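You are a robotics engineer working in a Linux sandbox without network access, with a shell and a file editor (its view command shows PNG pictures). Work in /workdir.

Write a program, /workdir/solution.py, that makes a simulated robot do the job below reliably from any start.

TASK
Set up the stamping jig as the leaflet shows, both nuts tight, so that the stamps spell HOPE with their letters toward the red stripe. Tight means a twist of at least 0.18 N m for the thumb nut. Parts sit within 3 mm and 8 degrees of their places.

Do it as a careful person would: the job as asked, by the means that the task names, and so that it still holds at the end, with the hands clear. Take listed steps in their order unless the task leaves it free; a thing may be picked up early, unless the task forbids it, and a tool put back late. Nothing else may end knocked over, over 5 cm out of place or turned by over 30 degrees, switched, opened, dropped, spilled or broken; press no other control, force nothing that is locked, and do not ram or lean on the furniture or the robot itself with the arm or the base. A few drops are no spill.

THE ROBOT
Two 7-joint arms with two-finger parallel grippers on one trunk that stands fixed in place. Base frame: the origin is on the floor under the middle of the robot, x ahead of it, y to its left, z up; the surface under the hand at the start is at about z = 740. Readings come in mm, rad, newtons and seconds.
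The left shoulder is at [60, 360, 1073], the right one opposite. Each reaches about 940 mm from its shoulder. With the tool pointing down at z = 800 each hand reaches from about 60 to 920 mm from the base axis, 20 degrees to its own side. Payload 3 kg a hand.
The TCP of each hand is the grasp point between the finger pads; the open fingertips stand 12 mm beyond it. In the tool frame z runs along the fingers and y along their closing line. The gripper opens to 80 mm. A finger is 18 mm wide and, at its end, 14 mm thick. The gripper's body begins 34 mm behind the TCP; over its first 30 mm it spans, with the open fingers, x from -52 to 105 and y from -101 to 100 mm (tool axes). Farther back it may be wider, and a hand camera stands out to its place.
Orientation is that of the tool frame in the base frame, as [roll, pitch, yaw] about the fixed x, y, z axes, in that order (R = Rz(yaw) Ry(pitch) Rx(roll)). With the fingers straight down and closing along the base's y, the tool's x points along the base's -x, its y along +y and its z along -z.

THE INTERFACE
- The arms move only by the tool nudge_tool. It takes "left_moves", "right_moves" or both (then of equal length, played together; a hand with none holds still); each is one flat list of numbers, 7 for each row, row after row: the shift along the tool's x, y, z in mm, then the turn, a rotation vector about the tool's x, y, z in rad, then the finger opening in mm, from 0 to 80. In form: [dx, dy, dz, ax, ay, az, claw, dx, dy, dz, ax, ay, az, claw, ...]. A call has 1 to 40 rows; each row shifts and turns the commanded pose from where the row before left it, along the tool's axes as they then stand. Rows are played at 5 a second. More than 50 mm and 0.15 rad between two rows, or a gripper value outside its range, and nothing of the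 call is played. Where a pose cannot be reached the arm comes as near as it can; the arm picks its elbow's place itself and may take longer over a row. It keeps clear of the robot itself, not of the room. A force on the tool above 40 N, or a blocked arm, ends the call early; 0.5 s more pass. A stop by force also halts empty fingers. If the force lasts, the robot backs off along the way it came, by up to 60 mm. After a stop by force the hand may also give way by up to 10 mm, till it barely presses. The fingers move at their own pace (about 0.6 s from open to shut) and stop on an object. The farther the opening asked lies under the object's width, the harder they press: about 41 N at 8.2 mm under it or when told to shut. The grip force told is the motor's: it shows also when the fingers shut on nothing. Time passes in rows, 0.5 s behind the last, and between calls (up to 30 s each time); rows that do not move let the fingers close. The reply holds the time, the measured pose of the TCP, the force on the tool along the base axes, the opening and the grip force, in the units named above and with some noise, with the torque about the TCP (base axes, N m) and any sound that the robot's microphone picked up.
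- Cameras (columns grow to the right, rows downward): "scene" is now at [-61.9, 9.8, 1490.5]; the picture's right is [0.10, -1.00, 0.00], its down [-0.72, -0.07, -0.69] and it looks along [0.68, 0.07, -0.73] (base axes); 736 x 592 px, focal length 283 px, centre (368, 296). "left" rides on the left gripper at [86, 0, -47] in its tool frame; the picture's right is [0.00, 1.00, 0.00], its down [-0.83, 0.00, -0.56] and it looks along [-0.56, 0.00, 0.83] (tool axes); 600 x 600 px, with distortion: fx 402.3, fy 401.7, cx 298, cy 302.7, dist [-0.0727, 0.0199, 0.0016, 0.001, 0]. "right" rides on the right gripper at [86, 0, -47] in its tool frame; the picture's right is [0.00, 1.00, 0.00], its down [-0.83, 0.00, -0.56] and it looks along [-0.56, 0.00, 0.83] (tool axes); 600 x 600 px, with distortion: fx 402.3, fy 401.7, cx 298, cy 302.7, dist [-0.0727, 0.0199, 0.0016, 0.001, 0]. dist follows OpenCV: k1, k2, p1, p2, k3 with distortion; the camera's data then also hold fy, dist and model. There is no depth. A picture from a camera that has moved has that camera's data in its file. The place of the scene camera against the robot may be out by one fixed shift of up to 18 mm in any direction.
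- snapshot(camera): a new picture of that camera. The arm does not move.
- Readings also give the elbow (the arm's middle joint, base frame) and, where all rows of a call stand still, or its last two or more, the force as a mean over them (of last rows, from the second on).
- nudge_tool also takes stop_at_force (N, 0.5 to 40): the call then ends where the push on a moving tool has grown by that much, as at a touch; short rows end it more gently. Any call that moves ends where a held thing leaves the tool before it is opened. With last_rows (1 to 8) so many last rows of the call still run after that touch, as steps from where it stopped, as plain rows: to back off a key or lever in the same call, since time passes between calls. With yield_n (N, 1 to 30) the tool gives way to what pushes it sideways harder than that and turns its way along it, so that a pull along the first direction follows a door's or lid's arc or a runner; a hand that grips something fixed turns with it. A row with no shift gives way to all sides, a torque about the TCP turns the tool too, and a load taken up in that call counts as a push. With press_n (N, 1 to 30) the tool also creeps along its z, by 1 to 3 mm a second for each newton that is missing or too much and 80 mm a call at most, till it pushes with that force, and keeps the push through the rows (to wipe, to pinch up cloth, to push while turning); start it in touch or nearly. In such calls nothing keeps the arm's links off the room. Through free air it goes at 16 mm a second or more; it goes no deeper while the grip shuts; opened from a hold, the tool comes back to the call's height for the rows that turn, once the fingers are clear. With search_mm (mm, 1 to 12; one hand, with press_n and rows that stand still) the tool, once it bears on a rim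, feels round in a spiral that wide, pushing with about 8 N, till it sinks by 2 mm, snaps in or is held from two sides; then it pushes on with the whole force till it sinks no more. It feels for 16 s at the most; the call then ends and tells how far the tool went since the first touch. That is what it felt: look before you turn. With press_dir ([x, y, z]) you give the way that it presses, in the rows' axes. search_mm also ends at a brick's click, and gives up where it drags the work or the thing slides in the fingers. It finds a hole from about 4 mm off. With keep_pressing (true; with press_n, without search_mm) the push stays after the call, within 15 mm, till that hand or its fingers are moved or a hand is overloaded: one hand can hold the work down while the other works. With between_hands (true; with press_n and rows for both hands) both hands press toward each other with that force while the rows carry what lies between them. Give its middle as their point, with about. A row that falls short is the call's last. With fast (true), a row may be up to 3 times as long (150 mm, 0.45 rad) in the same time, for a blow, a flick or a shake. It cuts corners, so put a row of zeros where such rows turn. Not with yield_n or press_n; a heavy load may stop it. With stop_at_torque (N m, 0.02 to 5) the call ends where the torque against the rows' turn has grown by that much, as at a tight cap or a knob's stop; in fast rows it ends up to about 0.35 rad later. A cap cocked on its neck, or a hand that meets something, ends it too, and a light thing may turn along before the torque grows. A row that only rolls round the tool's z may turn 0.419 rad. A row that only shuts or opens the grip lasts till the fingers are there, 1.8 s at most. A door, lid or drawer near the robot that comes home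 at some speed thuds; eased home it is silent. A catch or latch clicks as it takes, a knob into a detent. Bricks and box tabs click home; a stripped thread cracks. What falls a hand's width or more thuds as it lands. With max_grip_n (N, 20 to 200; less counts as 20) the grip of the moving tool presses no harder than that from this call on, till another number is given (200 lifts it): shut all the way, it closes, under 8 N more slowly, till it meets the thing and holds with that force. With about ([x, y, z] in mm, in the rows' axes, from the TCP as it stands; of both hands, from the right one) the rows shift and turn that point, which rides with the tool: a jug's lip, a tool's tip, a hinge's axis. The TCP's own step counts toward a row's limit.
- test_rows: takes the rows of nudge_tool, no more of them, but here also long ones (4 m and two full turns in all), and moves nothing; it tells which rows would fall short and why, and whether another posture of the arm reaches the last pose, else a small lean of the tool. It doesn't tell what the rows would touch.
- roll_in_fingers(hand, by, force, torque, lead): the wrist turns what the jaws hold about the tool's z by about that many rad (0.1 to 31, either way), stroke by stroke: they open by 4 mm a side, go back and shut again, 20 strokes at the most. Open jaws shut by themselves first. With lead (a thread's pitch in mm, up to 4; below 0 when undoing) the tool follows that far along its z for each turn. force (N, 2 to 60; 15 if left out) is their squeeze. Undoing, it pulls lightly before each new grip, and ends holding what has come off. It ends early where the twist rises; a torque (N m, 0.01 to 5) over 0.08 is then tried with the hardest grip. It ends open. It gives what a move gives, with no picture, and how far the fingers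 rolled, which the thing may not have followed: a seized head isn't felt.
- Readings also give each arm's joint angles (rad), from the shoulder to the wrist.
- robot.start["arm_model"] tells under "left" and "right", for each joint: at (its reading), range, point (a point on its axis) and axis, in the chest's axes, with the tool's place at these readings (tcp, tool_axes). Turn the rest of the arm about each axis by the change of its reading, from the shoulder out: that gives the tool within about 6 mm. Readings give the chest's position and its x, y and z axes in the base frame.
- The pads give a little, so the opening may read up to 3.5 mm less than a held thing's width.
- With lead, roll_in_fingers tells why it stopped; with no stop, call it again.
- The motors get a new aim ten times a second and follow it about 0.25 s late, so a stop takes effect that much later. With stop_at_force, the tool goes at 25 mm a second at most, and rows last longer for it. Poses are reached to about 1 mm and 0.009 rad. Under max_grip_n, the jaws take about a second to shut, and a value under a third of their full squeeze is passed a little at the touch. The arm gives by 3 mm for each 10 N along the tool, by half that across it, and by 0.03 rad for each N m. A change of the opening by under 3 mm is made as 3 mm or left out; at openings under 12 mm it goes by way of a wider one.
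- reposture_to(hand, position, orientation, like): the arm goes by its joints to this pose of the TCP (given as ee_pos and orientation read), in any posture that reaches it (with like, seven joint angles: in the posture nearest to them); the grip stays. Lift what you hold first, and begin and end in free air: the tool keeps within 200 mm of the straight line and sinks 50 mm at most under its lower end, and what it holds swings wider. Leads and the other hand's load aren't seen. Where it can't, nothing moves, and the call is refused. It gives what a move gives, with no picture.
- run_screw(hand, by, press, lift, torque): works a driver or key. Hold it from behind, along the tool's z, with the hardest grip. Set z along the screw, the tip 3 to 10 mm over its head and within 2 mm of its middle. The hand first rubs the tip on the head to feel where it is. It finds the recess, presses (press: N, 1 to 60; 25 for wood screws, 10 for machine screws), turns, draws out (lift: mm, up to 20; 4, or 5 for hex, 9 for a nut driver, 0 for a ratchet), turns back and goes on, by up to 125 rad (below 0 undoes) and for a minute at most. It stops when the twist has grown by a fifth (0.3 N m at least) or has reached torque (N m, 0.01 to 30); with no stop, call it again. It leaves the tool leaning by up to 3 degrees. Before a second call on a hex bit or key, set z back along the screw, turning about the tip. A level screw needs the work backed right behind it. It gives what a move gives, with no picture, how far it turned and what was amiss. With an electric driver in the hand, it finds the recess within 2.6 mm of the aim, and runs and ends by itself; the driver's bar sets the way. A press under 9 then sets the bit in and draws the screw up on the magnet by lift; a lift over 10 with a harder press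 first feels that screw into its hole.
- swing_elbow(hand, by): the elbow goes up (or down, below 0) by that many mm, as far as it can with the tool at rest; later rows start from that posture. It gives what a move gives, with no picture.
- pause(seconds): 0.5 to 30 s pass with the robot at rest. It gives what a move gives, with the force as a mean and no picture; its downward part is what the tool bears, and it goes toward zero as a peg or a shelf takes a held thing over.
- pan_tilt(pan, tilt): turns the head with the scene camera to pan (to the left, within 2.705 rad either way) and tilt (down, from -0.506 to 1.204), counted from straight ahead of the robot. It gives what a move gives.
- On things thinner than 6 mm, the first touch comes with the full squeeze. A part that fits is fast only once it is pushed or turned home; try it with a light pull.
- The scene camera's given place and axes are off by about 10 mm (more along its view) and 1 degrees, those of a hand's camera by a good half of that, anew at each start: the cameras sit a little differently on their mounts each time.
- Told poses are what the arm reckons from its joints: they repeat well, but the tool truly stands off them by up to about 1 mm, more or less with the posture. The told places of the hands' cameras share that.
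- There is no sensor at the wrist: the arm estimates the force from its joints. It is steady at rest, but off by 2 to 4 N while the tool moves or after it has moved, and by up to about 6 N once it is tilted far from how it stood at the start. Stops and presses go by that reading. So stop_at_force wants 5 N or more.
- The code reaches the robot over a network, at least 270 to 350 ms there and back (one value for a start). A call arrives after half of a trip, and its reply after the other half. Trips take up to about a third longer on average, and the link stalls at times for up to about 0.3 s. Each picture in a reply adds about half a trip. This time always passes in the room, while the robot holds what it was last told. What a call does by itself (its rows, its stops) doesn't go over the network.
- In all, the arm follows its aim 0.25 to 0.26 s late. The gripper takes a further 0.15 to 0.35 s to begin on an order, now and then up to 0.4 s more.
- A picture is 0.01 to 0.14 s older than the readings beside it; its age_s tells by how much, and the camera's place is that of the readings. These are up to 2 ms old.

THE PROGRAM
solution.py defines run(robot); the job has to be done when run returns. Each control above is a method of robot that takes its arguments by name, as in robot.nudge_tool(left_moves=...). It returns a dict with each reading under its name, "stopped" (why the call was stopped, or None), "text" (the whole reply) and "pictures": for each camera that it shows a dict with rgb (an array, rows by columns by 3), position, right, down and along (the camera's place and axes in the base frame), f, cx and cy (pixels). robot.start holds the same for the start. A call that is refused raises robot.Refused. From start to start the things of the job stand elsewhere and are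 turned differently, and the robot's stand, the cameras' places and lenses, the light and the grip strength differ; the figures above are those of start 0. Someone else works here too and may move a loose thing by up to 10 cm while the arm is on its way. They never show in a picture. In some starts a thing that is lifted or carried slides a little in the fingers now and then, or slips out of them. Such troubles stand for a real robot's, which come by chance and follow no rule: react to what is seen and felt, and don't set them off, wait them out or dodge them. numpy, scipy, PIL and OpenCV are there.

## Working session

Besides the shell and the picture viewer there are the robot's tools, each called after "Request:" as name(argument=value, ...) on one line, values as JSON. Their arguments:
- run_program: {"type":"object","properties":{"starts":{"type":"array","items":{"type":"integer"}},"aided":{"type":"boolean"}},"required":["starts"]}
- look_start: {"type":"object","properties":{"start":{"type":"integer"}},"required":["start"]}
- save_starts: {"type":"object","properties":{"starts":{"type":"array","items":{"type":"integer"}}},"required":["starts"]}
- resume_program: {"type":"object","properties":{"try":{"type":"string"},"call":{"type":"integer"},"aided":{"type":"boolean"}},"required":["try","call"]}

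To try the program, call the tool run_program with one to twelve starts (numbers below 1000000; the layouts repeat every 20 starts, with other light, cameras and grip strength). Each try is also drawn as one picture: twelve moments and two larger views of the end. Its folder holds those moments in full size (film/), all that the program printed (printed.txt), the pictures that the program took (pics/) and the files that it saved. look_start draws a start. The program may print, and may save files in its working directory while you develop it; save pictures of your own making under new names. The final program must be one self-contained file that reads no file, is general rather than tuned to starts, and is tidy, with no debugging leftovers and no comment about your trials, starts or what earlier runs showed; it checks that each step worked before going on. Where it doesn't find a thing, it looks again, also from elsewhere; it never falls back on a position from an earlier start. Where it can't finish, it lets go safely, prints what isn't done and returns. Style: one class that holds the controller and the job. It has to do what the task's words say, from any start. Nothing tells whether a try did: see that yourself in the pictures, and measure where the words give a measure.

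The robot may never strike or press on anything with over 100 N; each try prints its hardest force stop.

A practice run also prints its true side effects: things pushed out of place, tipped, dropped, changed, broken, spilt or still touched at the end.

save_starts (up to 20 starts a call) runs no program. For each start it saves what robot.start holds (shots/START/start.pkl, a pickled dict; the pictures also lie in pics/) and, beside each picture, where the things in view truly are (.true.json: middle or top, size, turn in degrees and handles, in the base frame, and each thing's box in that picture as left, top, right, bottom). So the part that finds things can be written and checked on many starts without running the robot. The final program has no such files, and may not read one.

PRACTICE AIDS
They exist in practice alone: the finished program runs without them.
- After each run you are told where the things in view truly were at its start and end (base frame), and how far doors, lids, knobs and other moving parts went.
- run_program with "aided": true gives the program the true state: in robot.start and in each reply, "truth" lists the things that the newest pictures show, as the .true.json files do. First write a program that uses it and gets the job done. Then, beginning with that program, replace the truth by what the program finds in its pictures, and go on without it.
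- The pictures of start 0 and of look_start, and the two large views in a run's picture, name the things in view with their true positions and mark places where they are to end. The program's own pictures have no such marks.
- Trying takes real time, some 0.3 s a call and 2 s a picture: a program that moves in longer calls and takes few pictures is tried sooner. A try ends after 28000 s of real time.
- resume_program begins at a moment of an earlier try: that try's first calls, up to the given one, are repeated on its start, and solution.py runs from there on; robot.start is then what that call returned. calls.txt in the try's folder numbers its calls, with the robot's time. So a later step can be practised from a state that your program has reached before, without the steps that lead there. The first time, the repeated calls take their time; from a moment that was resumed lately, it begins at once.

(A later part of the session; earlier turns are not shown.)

View /workdir/runs/050_start149/film.png

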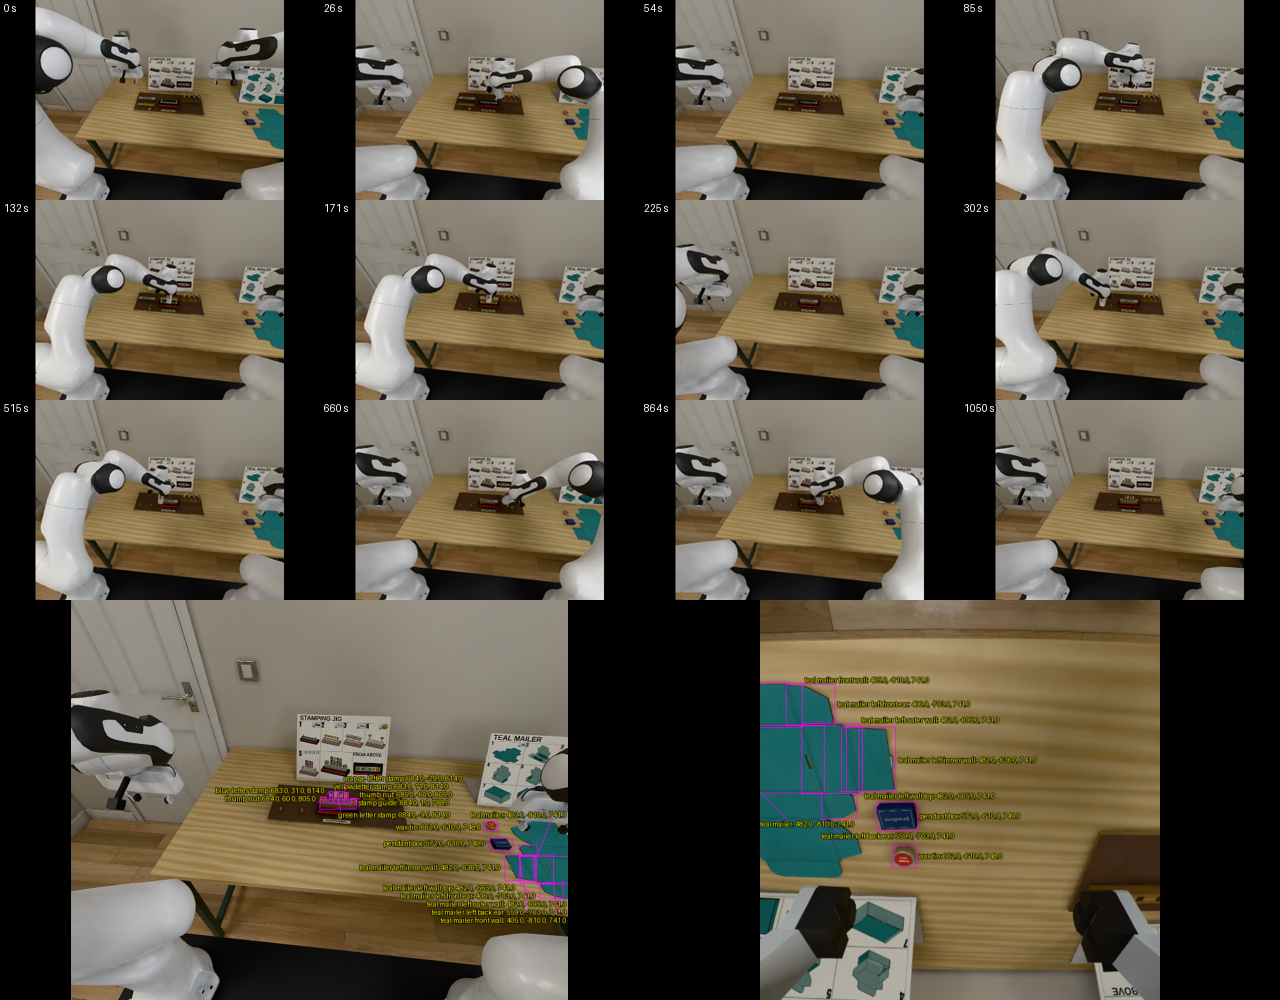

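View /workdir/runs/050_start134/film.png

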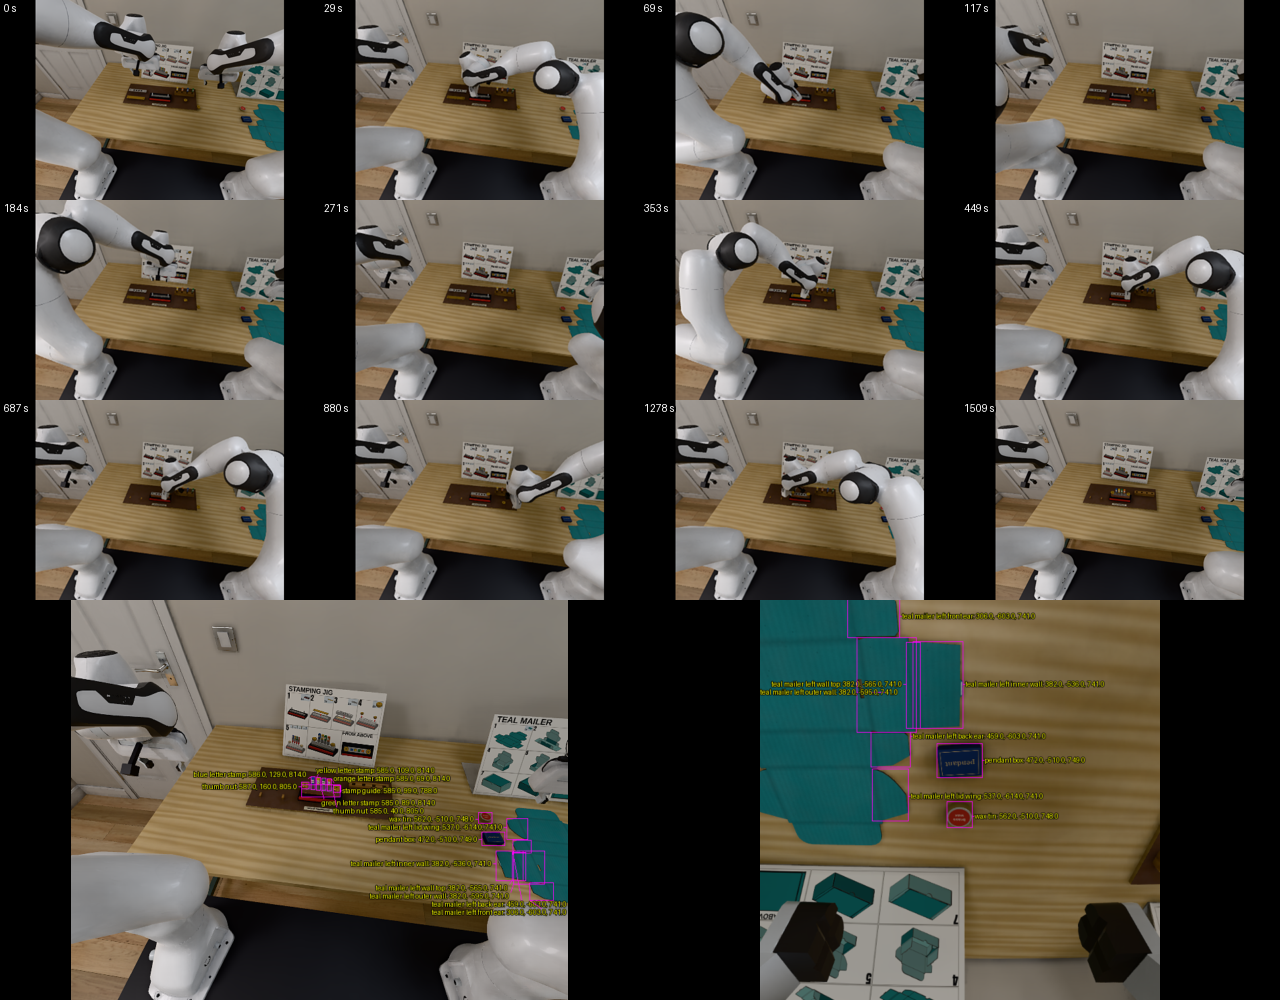

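```bash
cd /workdir && ls; ls runs/050_start149/pics | wc -l; ls runs/050_start149/pics | grep png | tr '\n' ' '; sed -n 140,337p runs/050_start149/calls.txt | awk '{printf "%s:%s:%s ", $1,$2,substr($4,1,4)}'
```

```text
__pycache__
base.py
build.sh
c1.npy
cal.pkl
data.py
e1.py
e1.txt
e10.txt
e11.txt
e12.txt
e2.py
e2.txt
e3.py
e3.txt
e4.py
e4.txt
e5.txt
e6.txt
e7.txt
e8.txt
e9.txt
ed.py
exp.py
faults.txt
fp.py
geo.py
keep
layouts.pkl
lg.sh
lk.sh
mc.py
mkfault.py
mklay.py
mock.py
mont.py
nut129.pkl
o.txt
pics
rp.py
runs
shots
sm.py
solution.py
src
start0
t1.py
t10.py
t11.py
t12.py
t13.py
t14.py
t15.py
t16.py
t17.py
t18.py
t19.py
t2.py
t20.py
t21.py
t22.py
t23.py
t24.py
t25.py
t26.py
t27.py
t28.py
t29.py
t3.py
t30.py
t31.py
t32.py
t33.py
t34.py
t35.py
t36.py
t4.py
t40.py
t41.py
t42.py
t43.py
t44.py
t45.py
t46.py
t47.py
t5.py
t50.py
t51.py
t52.py
t53.py
t54.py
t6.py
t7.py
t8.py
t9.py
v
x1.txt
x2.txt
166
000_left.png 000_right.png 000_scene.png 004_right.png 007_right.png 009_right.png 012_right.png 014_right.png 017_right.png 019_right.png 022_right.png 024_right.png 027_right.png 029_right.png 033_left.png 036_left.png 038_left.png 041_left.png 043_left.png 046_left.png 049_left.png 051_left.png 054_left.png 058_left.png 066_left.png 069_left.png 077_left.png 080_left.png 084_left.png 092_left.png 094_left.png 108_left.png 111_left.png 117_right.png 122_left.png 124_left.png 127_left.png 130_right.png 133_right.png 135_right.png 140_left.png 149_left.png 151_left.png 159_left.png 168_left.png 173_left.png 178_left.png 183_left.png 192_left.png 198_right.png 204_right.png 214_left.png 216_left.png 218_left.png 222_right.png 224_right.png 226_right.png 230_right.png 236_right.png 238_right.png 250_right.png 259_right.png 264_right.png 271_right.png 276_right.png 282_right.png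 285_right.png 291_right.png 294_right.png 307_right.png 310_right.png 318_right.png 320_right.png 330_right.png 333_right.png 339_right.png 341_right.png 354_right.png 357_right.png 364_right.png 366_right.png 373_right.png 376_right.png 140:333.1:nudg 141:333.5:snap 142:335.4:nudg 143:404.2:roll 144:405.8:nudg 145:406.1:snap 146:411.4:nudg 147:487.9:roll 148:489.6:nudg 149:489.9:snap 150:492.2:nudg 151:493.4:nudg 152:507.0:roll 153:508.6:nudg 154:508.9:snap 155:510.7:nudg 156:511.9:nudg 157:513.1:nudg 158:514.9:nudg 159:516.7:nudg 160:518.1:nudg 161:519.3:nudg 162:519.6:snap 163:554.3:nudg 164:556.2:nudg 165:561.0:nudg 166:563.0:nudg 167:563.4:snap 168:565.2:nudg 169:567.0:nudg 170:568.8:nudg 171:570.9:nudg 172:572.1:nudg 173:572.5:snap 174:585.6:nudg 175:589.6:nudg 176:591.0:nudg 177:592.9:nudg 178:594.4:nudg 179:598.8:nudg 180:600.8:nudg 181:605.0:nudg 182:605.4:snap 183:609.5:nudg 184:609.8:snap 185:613.8:nudg 186:614.1:snap 187:617.9:nudg 188:622.1:nudg 189:622.5:snap 190:626.6:nudg 191:626.9:snap 192:631.0:nudg 193:631.4:snap 194:659.6:nudg 195:661.7:nudg 196:662.0:snap 197:663.8:nudg 198:665.8:nudg 199:667.7:nudg 200:669.7:nudg 201:670.9:nudg 202:671.2:snap 203:674.8:nudg 204:675.1:snap 205:676.6:nudg 206:677.9:nudg 207:679.1:nudg 208:680.4:nudg 209:681.6:nudg 210:682.8:nudg 211:684.0:nudg 212:685.2:nudg 213:686.4:nudg 214:688.0:nudg 215:689.4:nudg 216:689.7:snap 217:693.1:nudg 218:695.4:nudg 219:697.1:nudg 220:698.6:nudg 221:703.1:nudg 222:705.0:nudg 223:706.4:nudg 224:706.9:snap 225:708.7:nudg 226:778.2:roll 227:780.0:nudg 228:780.3:snap 229:786.2:nudg 230:787.3:nudg 231:788.6:nudg 232:863.6:roll 233:865.2:nudg 234:865.5:snap 235:867.4:nudg 236:868.7:nudg 237:882.5:roll 238:884.3:nudg 239:884.7:snap 240:886.5:nudg 241:888.4:nudg 242:890.2:nudg 243:891.6:nudg 244:892.8:nudg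 245:893.1:snap 246:895.3:nudg 247:897.1:nudg 248:897.4:snap 249:899.1:nudg 250:901.0:nudg 251:902.8:nudg 252:904.7:nudg 253:906.0:nudg 254:906.4:snap 255:913.9:nudg 256:914.2:snap 257:915.7:nudg 258:916.9:nudg 259:918.1:nudg 260:919.4:nudg 261:920.6:nudg 262:921.8:nudg 263:923.0:nudg 264:924.2:nudg 265:925.4:nudg 266:929.2:nudg 267:931.4:nudg 268:932.9:nudg 269:933.2:snap 270:935.8:nudg 271:937.7:nudg 272:938.0:snap 273:939.7:nudg 274:940.9:nudg 275:942.2:nudg 276:944.2:nudg 277:946.0:nudg 278:948.0:nudg 279:949.3:nudg 280:949.5:snap 281:952.6:nudg 282:952.9:snap 283:954.4:nudg 284:955.7:nudg 285:956.9:nudg 286:958.0:nudg 287:959.2:nudg 288:963.5:nudg 289:965.2:nudg 290:966.6:nudg 291:966.9:snap 292:969.9:nudg 293:971.5:nudg 294:971.8:snap 295:973.4:nudg 296:975.2:nudg 297:977.0:nudg 298:979.1:nudg 299:980.4:nudg 300:980.7:snap 301:984.5:nudg 302:984.8:snap 303:986.3:nudg 304:987.5:nudg 305:988.8:nudg 306:990.0:nudg 307:991.2:nudg 308:992.5:nudg 309:993.8:nudg 310:995.0:nudg 311:996.2:nudg 312:1000.0:nudg 313:1002.2:nudg 314:1003.7:nudg 315:1004.0:snap 316:1006.7:nudg 317:1008.4:nudg 318:1008.7:snap 319:1010.5:nudg 320:1012.4:nudg 321:1014.2:nudg 322:1016.2:nudg 323:1017.4:nudg 324:1017.8:snap 325:1025.7:nudg 326:1026.0:snap 327:1027.5:nudg 328:1028.7:nudg 329:1029.9:nudg 330:1033.8:nudg 331:1035.6:nudg 332:1037.0:nudg 333:1037.3:snap 334:1041.8:nudg 335:1043.8:nudg 336:1044.2:snap 337:1049.7:nudg 
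```

```bash
cd /workdir && sed -n 1,420p solution.py
```

```text
"""Sets up the stamping jig: plate, guide, two thumb nuts, then the stamps that spell the word.

Lengths are in mm, angles in rad, and a pose is a 4 x 4 matrix. The jig's frame lies under the
middle of the jig, with x pointing away from the red stripe and z up. The jig can slide on its
board; the board's frame is where the jig's was at first. A part's frame lies in the middle of
its top face, with y along its length.
"""
from itertools import combinations, product
from types import SimpleNamespace

import cv2
import numpy as np
from scipy.ndimage import gaussian_filter1d, maximum_filter
from scipy.spatial.transform import Rotation

QUARTER = np.pi / 2
GAMMA = 2.2
SIDE = {"left": 1, "right": -1}
inverse = np.linalg.inv
length = np.linalg.norm


# ---------------------------------------------------------------- geometry

def shift(x=0.0, y=0.0, z=0.0):
    pose = np.eye(4)
    pose[:3, 3] = x, y, z
    return pose


def turn(x=0.0, y=0.0, z=0.0):
    pose = np.eye(4)
    pose[:3, :3] = cv2.Rodrigues(np.array([x, y, z], float))[0]
    return pose


def nudged(pose, change):
    """The pose, shifted along and turned about its own axes."""
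    return pose @ shift(*change[:3]) @ turn(*change[3:6])


def place(pose):
    return pose[:3, 3]


def apply(pose, points):
    return np.asarray(points, float) @ pose[:3, :3].T + pose[:3, 3]


def twist(pose):
    return Rotation.from_matrix(pose[:3, :3]).as_rotvec()


def heading(pose):
    return np.arctan2(-pose[0, 1], pose[1, 1])


def lean(pose):
    return np.arccos(min(1.0, abs(pose[2, 2])))


def wrap(angle):
    return (angle + np.pi) % (2 * np.pi) - np.pi


def hand_axes(yaw, tilt=0.0, roll=0.0):
    """Fingers down; at yaw 0 the camera is on the robot's side, and a tilt raises the camera."""
    return turn(z=yaw) @ turn(y=tilt) @ turn(x=roll) @ turn(y=np.pi)


def corners(box):
    return np.array(list(product(*box)), float)


def depth_outside(box, points):
    """Distance of points from a box, below zero inside it."""
    low, high = np.transpose(box)
    out = np.maximum(low - points, points - high)
    return length(np.maximum(out, 0), axis=-1) + np.minimum(out.max(-1), 0)


WIRE = np.array([point for point in corners([np.linspace(-1, 1, 21)] * 3) if (abs(point) == 1).sum() > 1])


def solid(pose, box):
    """A box as the pose of its middle and its half sizes."""
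    return pose @ shift(*np.mean(box, 1)), np.ptp(box, axis=1) / 2


def least_gap(pose, movers, obstacles):
    """The least distance, up to 50, between solids that ride on a pose and fixed ones."""
    (poses, halves), (others, sizes) = (map(np.array, zip(*group)) for group in (movers, obstacles))
    between = (inverse(others) @ pose)[:, None] @ poses
    spans = (abs(between[..., :3, :3]) @ halves[..., None])[..., 0] + sizes[:, None]
    bounds, gap = (abs(between[..., :3, 3]) - spans).max(-1), 50.0
    for other, mover in zip(*np.unravel_index(bounds.argsort(None), bounds.shape)):
        if bounds[other, mover] >= gap:
            break
        into = between[other, mover]
        gap = min(gap, depth_outside(np.outer(sizes[other], (-1, 1)), apply(into, WIRE * halves[mover])).min(),
                  depth_outside(np.outer(halves[mover], (-1, 1)), apply(inverse(into), WIRE * sizes[other])).min())
    return gap


# ---------------------------------------------------------------- shapes
# A shape lists points on a thing's edges, each as [point, direction of the edge, normal of its face].

def edge(start, end, normal=(0, 0, 1), pitch=4.0):
    start, along = np.array(start, float), np.subtract(end, start)
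    shares = np.linspace(0, 1, max(2, round(length(along) / pitch)) + 2)[1:-1]
    return np.array([[start + share * along, along / length(along), normal] for share in shares])


def rectangle(x, y, z, half_x, half_y, pitch=4.0):
    ring = [(x + a * half_x, y + b * half_y, z) for a, b in [(1, 1), (-1, 1), (-1, -1), (1, -1), (1, 1)]]
    return np.vstack([edge(start, end, pitch=pitch) for start, end in zip(ring, ring[1:])])


def circle(y, z, radius, count, outward=0.0, upward=1.0):
    angles = np.arange(count) * 2 * np.pi / count
    return np.array([[(radius * c, y + radius * s, z), (-s, c, 0), (outward * c, outward * s, upward)]
                     for c, s in zip(np.cos(angles), np.sin(angles))])


def carried(pose, shape):
    return shape @ pose[:3, :3].T + np.outer((1, 0, 0), place(pose))


# ---------------------------------------------------------------- pictures

def read_picture(picture):
    axes = np.transpose([picture["right"], picture["down"], picture["along"]])
    eye = shift(*picture["position"]) @ turn(*Rotation.from_matrix(axes).as_rotvec())
    lens = np.array([[picture["f"], 0, picture["cx"]], [0, picture.get("fy", picture["f"]), picture["cy"]], [0, 0, 1]])
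    image = cv2.GaussianBlur(picture["rgb"].astype(np.float32) ** GAMMA, (0, 0), 0.7) ** (1 / GAMMA)
    frame = np.pad(np.ones(np.subtract(image.shape[:2], 12), np.uint8), 6)
    return SimpleNamespace(eye=eye, lens=lens, warp=np.array(picture.get("dist", np.zeros(5)), float), image=image,
                           soft=cv2.GaussianBlur(image, (0, 0), 1.0), frame=frame, open=frame)


def to_pixels(view, points):
    """Pixels of points that are given in the camera's frame."""
    flat = points[..., :2] / np.maximum(points[..., 2:], 1)
    x, y = np.moveaxis(np.clip(flat, -1.2, 1.2), -1, 0)
    k1, k2, p1, p2, k3 = view.warp
    r2 = x * x + y * y
    gain = r2 * (k1 + r2 * (k2 + r2 * k3))
    bend = [x * gain + 2 * p1 * x * y + p2 * (r2 + 2 * x * x), y * gain + p1 * (r2 + 2 * y * y) + 2 * p2 * x * y]
    return (flat + np.stack(bend, -1)) * np.diag(view.lens)[:2] + view.lens[:2, 2]


def project(view, points):
    return to_pixels(view, apply(inverse(view.eye), points))


def sample(image, pixels):
    """The image's values at pixels; zero outside it."""
    flat = pixels.reshape(-1, 2).astype(np.float32)
    grid = np.resize(flat, (len(flat) // 1000 + 1, 1000, 2))
    values = cv2.remap(image, grid, None, cv2.INTER_LINEAR).reshape(-1, *image.shape[2:])
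    return values[:len(flat)].reshape(pixels.shape[:-1] + image.shape[2:])


def covered(view, solids, margin):
    """A copy of a view in which solids hide what lies behind them."""
    view = SimpleNamespace(**{**vars(view), "open": view.open.copy()})
    for pose, half in solids:
        points = apply(inverse(view.eye) @ pose, WIRE * half)
        if (points[:, 2] > 10).any():
            hull = cv2.convexHull(to_pixels(view, points[points[:, 2] > 10]).astype(np.int32))
            cv2.fillConvexPoly(view.open, hull, 0)
            cv2.polylines(view.open, [hull], True, 0, 2 * margin + 1)
    return view


def in_view(view, points):
    return sample(view.open, project(view, points)) > 0


def plan_view(view, pose, span_x, span_y, pitch):
    """The picture laid flat on the x-y plane of a pose: points, their colours and which are in view."""
    x, y = np.meshgrid(np.arange(*span_x, pitch), np.arange(*span_y, pitch), indexing="ij")
    points = apply(pose, np.stack([x, y, 0 * x], -1))
    return points, sample(view.image, project(view, points)), in_view(view, points)


def at_height(view, points, z):
    """Where the lines of sight through points meet a level plane."""
    rays = points - place(view.eye)
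    return place(view.eye) + rays * (z - view.eye[2, 3]) / rays[..., 2:]


def warmth(colours):
    return np.log((colours[..., 0] + 10) / (colours[..., 2] + 10))


def tint_match(colours, wanted):
    """How much colours are like a wanted one, whatever their brightness; green and blue may also be paled by glare."""
    tints, wanted = colours / (length(colours, axis=-1, keepdims=True) + 2), np.divide(wanted, length(wanted))
    shades = [wanted + glare for glare in ((-0.1, 0.0, 0.13, 0.3) if wanted[0] < 0.5 else (0.0,))]
    apart = np.min([length(tints - shade / length(shade), axis=-1) for shade in shades], axis=0)
    return np.exp(-(apart / 0.11) ** 2).astype(np.float32)


def brightness(view):
    return np.percentile(length(view.soft, axis=-1), 75)


def colour_match(view, colour):
    """A picture of how well a view shows a colour that is given in shares of the view's brightness."""
    share = length(view.soft, axis=-1) / length(colour) / brightness(view)
    return tint_match(view.soft, colour) * np.clip(4 * share - 2, 0, 1).astype(np.float32) * view.open


def edge_pixels(view, shapes):
    """Pixels of edge points given in the camera's frame, the directions across them, and which can be seen."""
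    points, along, normals = np.moveaxis(shapes, -2, 0)
    pixels = to_pixels(view, points)
    across = (to_pixels(view, points + 0.1 * along) - pixels)[..., ::-1] * (1, -1)
    across /= length(across, axis=-1, keepdims=True) + 1e-9
    facing = (points * normals).sum(-1) < -0.15 * length(points, axis=-1)
    return pixels, across, facing & (sample(view.open, pixels) > 0)


def find_edges(view, shape, reach):
    """The picture's edges within reach (pixels) of a shape given in the camera's frame."""
    pixels, across, seen = edge_pixels(view, shape)
    steps = np.arange(-reach - 2, reach + 2.01, 0.25)
    lines = pixels[:, None] + steps[:, None] * across[:, None]
    along = across[:, None, ::-1] * (1, -1)
    light = np.mean([sample(view.image, lines + side * along) ** GAMMA for side in (-1, 0, 1)], axis=0)
    slope = 4 * length(gaussian_filter1d(light, 2.5, axis=1, order=1), axis=2)
    level = length(light, axis=2) + 40 ** GAMMA
    peaks = (slope >= np.roll(slope, 1, 1)) & (slope > np.roll(slope, -1, 1)) & (abs(steps) < reach)
    merit = peaks * np.sqrt(slope / level) * np.exp(-0.5 * (steps / reach) ** 2)
    best, index = np.clip(merit.argmax(1), 1, len(steps) - 2), np.arange(len(shape))
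    before, peak, after = (slope[index, best + side] for side in (-1, 0, 1))
    offset = steps[best] + 0.25 * np.clip((before - after) / (2 * (before - 2 * peak + after) - 1e-6), -1, 1)
    weight = seen * merit.any(1) * np.clip((peak / level[index, best] - 0.03) / 0.07, 0, 1)
    return pixels + offset[:, None] * across, across, weight, seen


def fit(shape, views, posing, spread, reaches):
    """Fits a shape to the edges in pictures.

    posing(values) gives the shape's pose in each camera's frame; the values start at zero and are
    expected within spread. Each camera may also stand a little off its told place. Returns the
    values and the share of the edge points in view that were found where they should be.
    """
    def poses(trial):
        offsets = 0.15 * trial[len(spread):].reshape(-1, 3)
        return [shift(*offset) @ pose for offset, pose in zip(offsets, posing(trial[:len(spread)] * spread))]

    def misses(trial):
        drawn = [to_pixels(view, apply(pose, shape[:, 0])) for view, pose in zip(views, poses(trial))]
        return ((np.concatenate(drawn) - pixels) * across).sum(1)

    state = np.zeros(len(spread) + 3 * len(views))
    free = np.eye(len(state))[:len(state) if len(views) > 1 else len(spread)]
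    for reach in reaches:
        found = [find_edges(view, carried(pose, shape), reach) for view, pose in zip(views, poses(state))]
        pixels, across, weight, seen = (np.concatenate(part) for part in zip(*found))
        miss = misses(state)
        slopes = np.transpose([(misses(state + 1e-3 * unit) - miss) / 1e-3 for unit in free]) @ free
        step = np.zeros(len(state))
        for scale in np.geomspace(reach, max(0.5, reach / 4), 8):
            weighted = slopes.T * weight / (1 + ((miss + slopes @ step) / scale) ** 2) / max(1, scale) ** 2
            step = -np.linalg.solve(weighted @ slopes + np.eye(len(state)), weighted @ miss + state)
        state += step
    hits = weight * (abs(misses(state)) < 1.3)
    return state[:len(spread)] * spread, hits.sum() / max(seen.sum(), 0.15 * len(shape))


def refine(shape, views, pose, spread, reaches=(6, 4, 3, 2, 2)):
    """The pose that fits best near a given one, and the share of the edges found."""
    change, found = fit(shape, views, lambda values: [inverse(view.eye) @ nudged(pose, values) for view in views],
                        np.array(spread, float), reaches)
    return nudged(pose, change), found


def edge_merit(shape, views, poses, width):
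    """For each of many poses, how strongly the pictures change across the shape's edges."""
    total, count = 0.0, 0.0
    for view in views:
        local = inverse(view.eye) @ np.asarray(poses)
        shapes = np.einsum("hij,nkj->hnki", local[:, :3, :3], shape)
        shapes[:, :, 0] += local[:, None, :3, 3]
        pixels, across, seen = edge_pixels(view, shapes)
        one, other = (sample(view.soft, pixels + side * width * across) for side in (1, -1))
        contrast = length(one - other, axis=-1) / (length(one + other, axis=-1) / 2 + 60)
        total, count = total + (seen * np.tanh(contrast / 0.2)).sum(1), count + seen.sum(1)
    return total / np.maximum(count, 0.2 * len(shape) * len(views))


def climb(merit, spread, first=400, rounds=8):
    """Looks for the values, within about spread of zero, with the most merit. Returns both."""
    dice = np.random.default_rng(0)
    spread = np.array(spread, float)
    trials = dice.uniform(-1, 1, (first, len(spread))) * spread
    merits = merit(trials)
    for scale in first ** (-1 / len(spread)) * np.geomspace(1, 0.15, rounds):
        best = np.argsort(-merits)[:12]
        fresh = np.repeat(trials[best], 12, 0) + dice.normal(size=(144, len(spread))) * spread * scale
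        trials, merits = np.vstack([trials[best], fresh]), np.concatenate([merits[best], merit(fresh)])
    return trials[merits.argmax()], merits.max()


def slide(merit, pose, spread, first=150, rounds=4):
    """The pose, slid and turned in its own plane within a spread, that has the most merit. Returns both."""
    def moved(values):
        return pose @ shift(*values[:2]) @ turn(z=values[2])

    values, best = climb(lambda trials: merit(np.array([moved(trial) for trial in trials])), spread, first, rounds)
    return moved(values), best


def aligned(shape, view, pose, spread):
    return slide(lambda poses: edge_merit(shape, [view], poses, 2.5), pose, spread)[0]


def painted(patches):
    """Points and their colours on level patches, of which each hides the earlier ones."""
    points, colours = np.zeros((0, 3)), np.zeros((0, 3))
    for (x, y), z, pitch, colour in patches:
        free = depth_outside([x, y], points[:, :2]) > 2
        fresh = corners([np.linspace(low + 3, high - 3, 2 + int((high - low) / step))
                         for (low, high), step in zip((x, y), pitch)] + [[z]])
        points, colours = np.vstack([points[free], fresh]), np.vstack([colours[free], [colour] * len(fresh)])
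    return points, colours


def likeness(view, paint, poses):
    """For each of many poses in the camera's frame, how well the picture's colours follow painted points."""
    pixels = to_pixels(view, paint[0] @ poses[:, :3, :3].transpose(0, 2, 1) + poses[:, None, :3, 3])
    seen = (sample(view.open, pixels) > 0)[..., None]
    count = seen.sum(1, keepdims=True) + 1e-3
    one, other = (seen * (logs - (seen * logs).sum(1, keepdims=True) / count)
                  for logs in (np.log(sample(view.image, pixels) + 15), np.log(paint[1] + 15)))
    one, other = (logs - 0.5 * logs.mean(2, keepdims=True) for logs in (one, other))
    match = (one * other).sum((1, 2)) / np.sqrt((one * one).sum((1, 2)) * (other * other).sum((1, 2)) + 1e-6)
    return match * np.minimum(1, count.ravel() / (0.4 * len(paint[0])))


# ---------------------------------------------------------------- the things

STUDS = (60, -60)
SOCKETS = (30, 10, -10, -30)
RACK_SLOTS = (-125, -165, -205, -245)
TABLE_Z, ANVIL_Z, STUD_Z = -9.0, 27.8, 57.0

LABEL = rectangle(-64, 0, 0.1, 8, 55)
STRIPE = np.vstack([edge((-25.8, -79.5, 20), (-25.8, 79.5, 20)),
                    *[edge((-35, y, 20), (-25.8, y, 20), pitch=1.5) for y in (-79.5, 79.5)]])
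ANVIL = rectangle(0, 0, ANVIL_Z, 8.9, 72)
BOARD_MARKS = np.vstack([LABEL, STRIPE, ANVIL, rectangle(30, 0, 0, 110, 280, 16)])
BROWN, BRASS = (60, 35, 22), (0.66, 0.49, 0.05)
JIG_PATCHES = [([(-35, 35), (-85, 85)], 19, (12, 14), (15, 15, 15)),
               ([(-36, -26), (-80, 80)], 20, (20, 7), (160, 30, 20)),
               ([(-9, 9), (-72, 72)], ANVIL_Z, (20, 10), (110, 110, 110))]
JIG_PAINT = painted([([(-52, 52), (-102, 102)], 0, (14, 14), BROWN), *JIG_PATCHES])
BOARD_PAINT = painted([([(-115, 160), (-315, 315)], TABLE_Z, (22, 30), (150, 120, 70)),
                       ([(-80, 140), (-280, 280)], 0, (30, 30), BROWN),
                       ([(-72, -56), (-55, 55)], 0, (20, 10), (130, 120, 95)), *JIG_PATCHES])
FLOORS = [[(-600, 900), (-900, 900), (-100, TABLE_Z)], [(-80, 140), (-280, 280), (TABLE_Z, 0)]]
BOARD_FITTINGS = [[(50, 80), (-265, -105), (0, 22)], *[[(-37, -13), (y - 6, y + 6), (0, 10)] for y in (145, 235)]]
JIG_BODY = [[(-36, 35), (-85, 85), (0, 20)], [(-9, 9), (-72, 72), (0, ANVIL_Z)],
            *[[(-3, 3), (y - 3, y + 3), (0, STUD_Z)] for y in STUDS]]
RACK_HOLES = [(55, 75), (-265, -105), (21, 22)]

LEAFLET_SLOPE = turn(y=np.radians(-70))
LEAFLET = [(-10, 288), (-218, 218), (-60, 7)]
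LEAFLET_FACE = apply(LEAFLET_SLOPE, corners([(5, 12, 20), np.linspace(-204, 204, 50), [0]]))
LEAFLET_AROUND = np.vstack([corners([(-7, -14), np.linspace(-225, 225, 50), [0]]),
                            corners([(0, 8, 16), (-245, -232, -219, 219, 232, 245), [0]])])

HAND = [solid(np.eye(4), box) for box in [
    [(-19, 19), (-102, 102), (-50, -34)], [(-31, 31), (-102, 102), (-126, -50)], [(-53, -26), (-19, 19), (-85, -42)],
    [(72, 112), (-20, 20), (-84, -38)], [(25, 85), (-12, 12), (-90, -60)], [(-55, 55), (-55, 55), (-300, -126)]]]
FINGER = [[(-9, 9), (0, 14), (-6, 12)], [(-10.5, 10.5), (0, 20), (-20, -6)], [(-10.5, 10.5), (0, 27), (-34, -20)]]
PAD, WRIST, WRIST_OFFSET, WRIST_MIDDLE, FOREARM_REACH = 7.0, 207.0, 88.0, 0.95, 719.0


def fingers(opening, tool=np.eye(4)):
    return [solid(tool @ turn(z=side) @ shift(y=opening / 2), box) for side in (0, np.pi) for box in FINGER]


def square_bar(top, bottom, pitch, half=5.9, end=5.9):
    """The long edges and the lower end of a stretch of a stamp."""
    side = np.vstack([*[edge((-half, y * half, top), (-end, y * end, bottom), (-1, 0, 0), pitch) for y in (-1, 1)],
                      edge((-end, -end, bottom), (-end, end, bottom), (-1, 0, 0), 1.5)])
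    return np.vstack([carried(turn(z=k * QUARTER), side) for k in range(4)])


LETTER_FACE, LEGIBLE = shift(-6.1, 0, -13.5) @ turn(y=-QUARTER), 0.62
STAMP_HEAD = np.vstack([rectangle(0, 0, 0, 5.6, 5.6, 1.5), square_bar(0, -27.8, 2)])
STAMP = np.vstack([STAMP_HEAD, square_bar(-28, -63.8, 4), square_bar(-63.8, -72, 2, end=3.5)])
NUT_BODY = np.vstack([circle(0, 0, 3.38, 20), circle(0, -9.6, 12.85, 32, 1, 0), circle(0, -9.6, 12.85, 32, 0, -1),
                      circle(0, -0.5, 12.85, 32, 0.9, -0.4), circle(0, -14, 8, 24, 0.5, -0.85),
                      circle(0, -14, 3.38, 20, 0, -1)])
ROUND_HOLES = np.vstack([circle(y, 0, 3.45, 16) for y in STUDS])
SQUARE_HOLES = np.vstack([rectangle(0, y, 0, 6.45, 6.45, 2.5) for y in SOCKETS])
# sure: the share of the edges that proves a part is there. keys: the points that must meet their mates.
# way_in: the part's travel from there to its seat. slack: how far above its seat it may be let go.
# probe: the steps, along and across the pads, in which it is tried round its seat.
KINDS = {
    "plate": SimpleNamespace(
        box=[(-13, 13), (-70, 70), (-1.5, 0)], edges=np.vstack([rectangle(0, 0, 0, 13, 70), ROUND_HOLES]), sure=0.55,
        keys=[(0, y, 0) for y in STUDS], way_in=29.5, slack=2.5, probe=(0.8, 0.8)),
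    "guide": SimpleNamespace(
        box=[(-13, 13), (-72, 72), (-20, 0)], edges=np.vstack([rectangle(0, 0, 0, 13, 72), ROUND_HOLES, SQUARE_HOLES]),
        sure=0.55, keys=[(0, y, -20) for y in STUDS], way_in=28.0, slack=2.5, probe=(0.8, 0.8)),
    "nut": SimpleNamespace(
        box=[(-13, 13), (-13, 13), (-14, 0)], edges=np.vstack([circle(0, -0.8, 12.85, 40), NUT_BODY]),
        sure=0.45, keys=[(0, 0, -14)], way_in=2.0, slack=3.5, probe=(1.2, 0.9)),
    "stamp": SimpleNamespace(
        box=[(-6, 6), (-6, 6), (-72, 0)], edges=STAMP_HEAD,
        sure=0.35, keys=[(0, -6, -72), (0, 6, -72)], way_in=22.0, slack=9.0, probe=(3.5, 1.5)),
}
CLOSE_EDGES = {"nut": np.vstack([circle(0, 0, 12.2, 48), NUT_BODY]), "stamp": STAMP}
SEATS = {"plate": shift(z=ANVIL_Z + 1.5), "guide": shift(z=ANVIL_Z + 21.5)}
```

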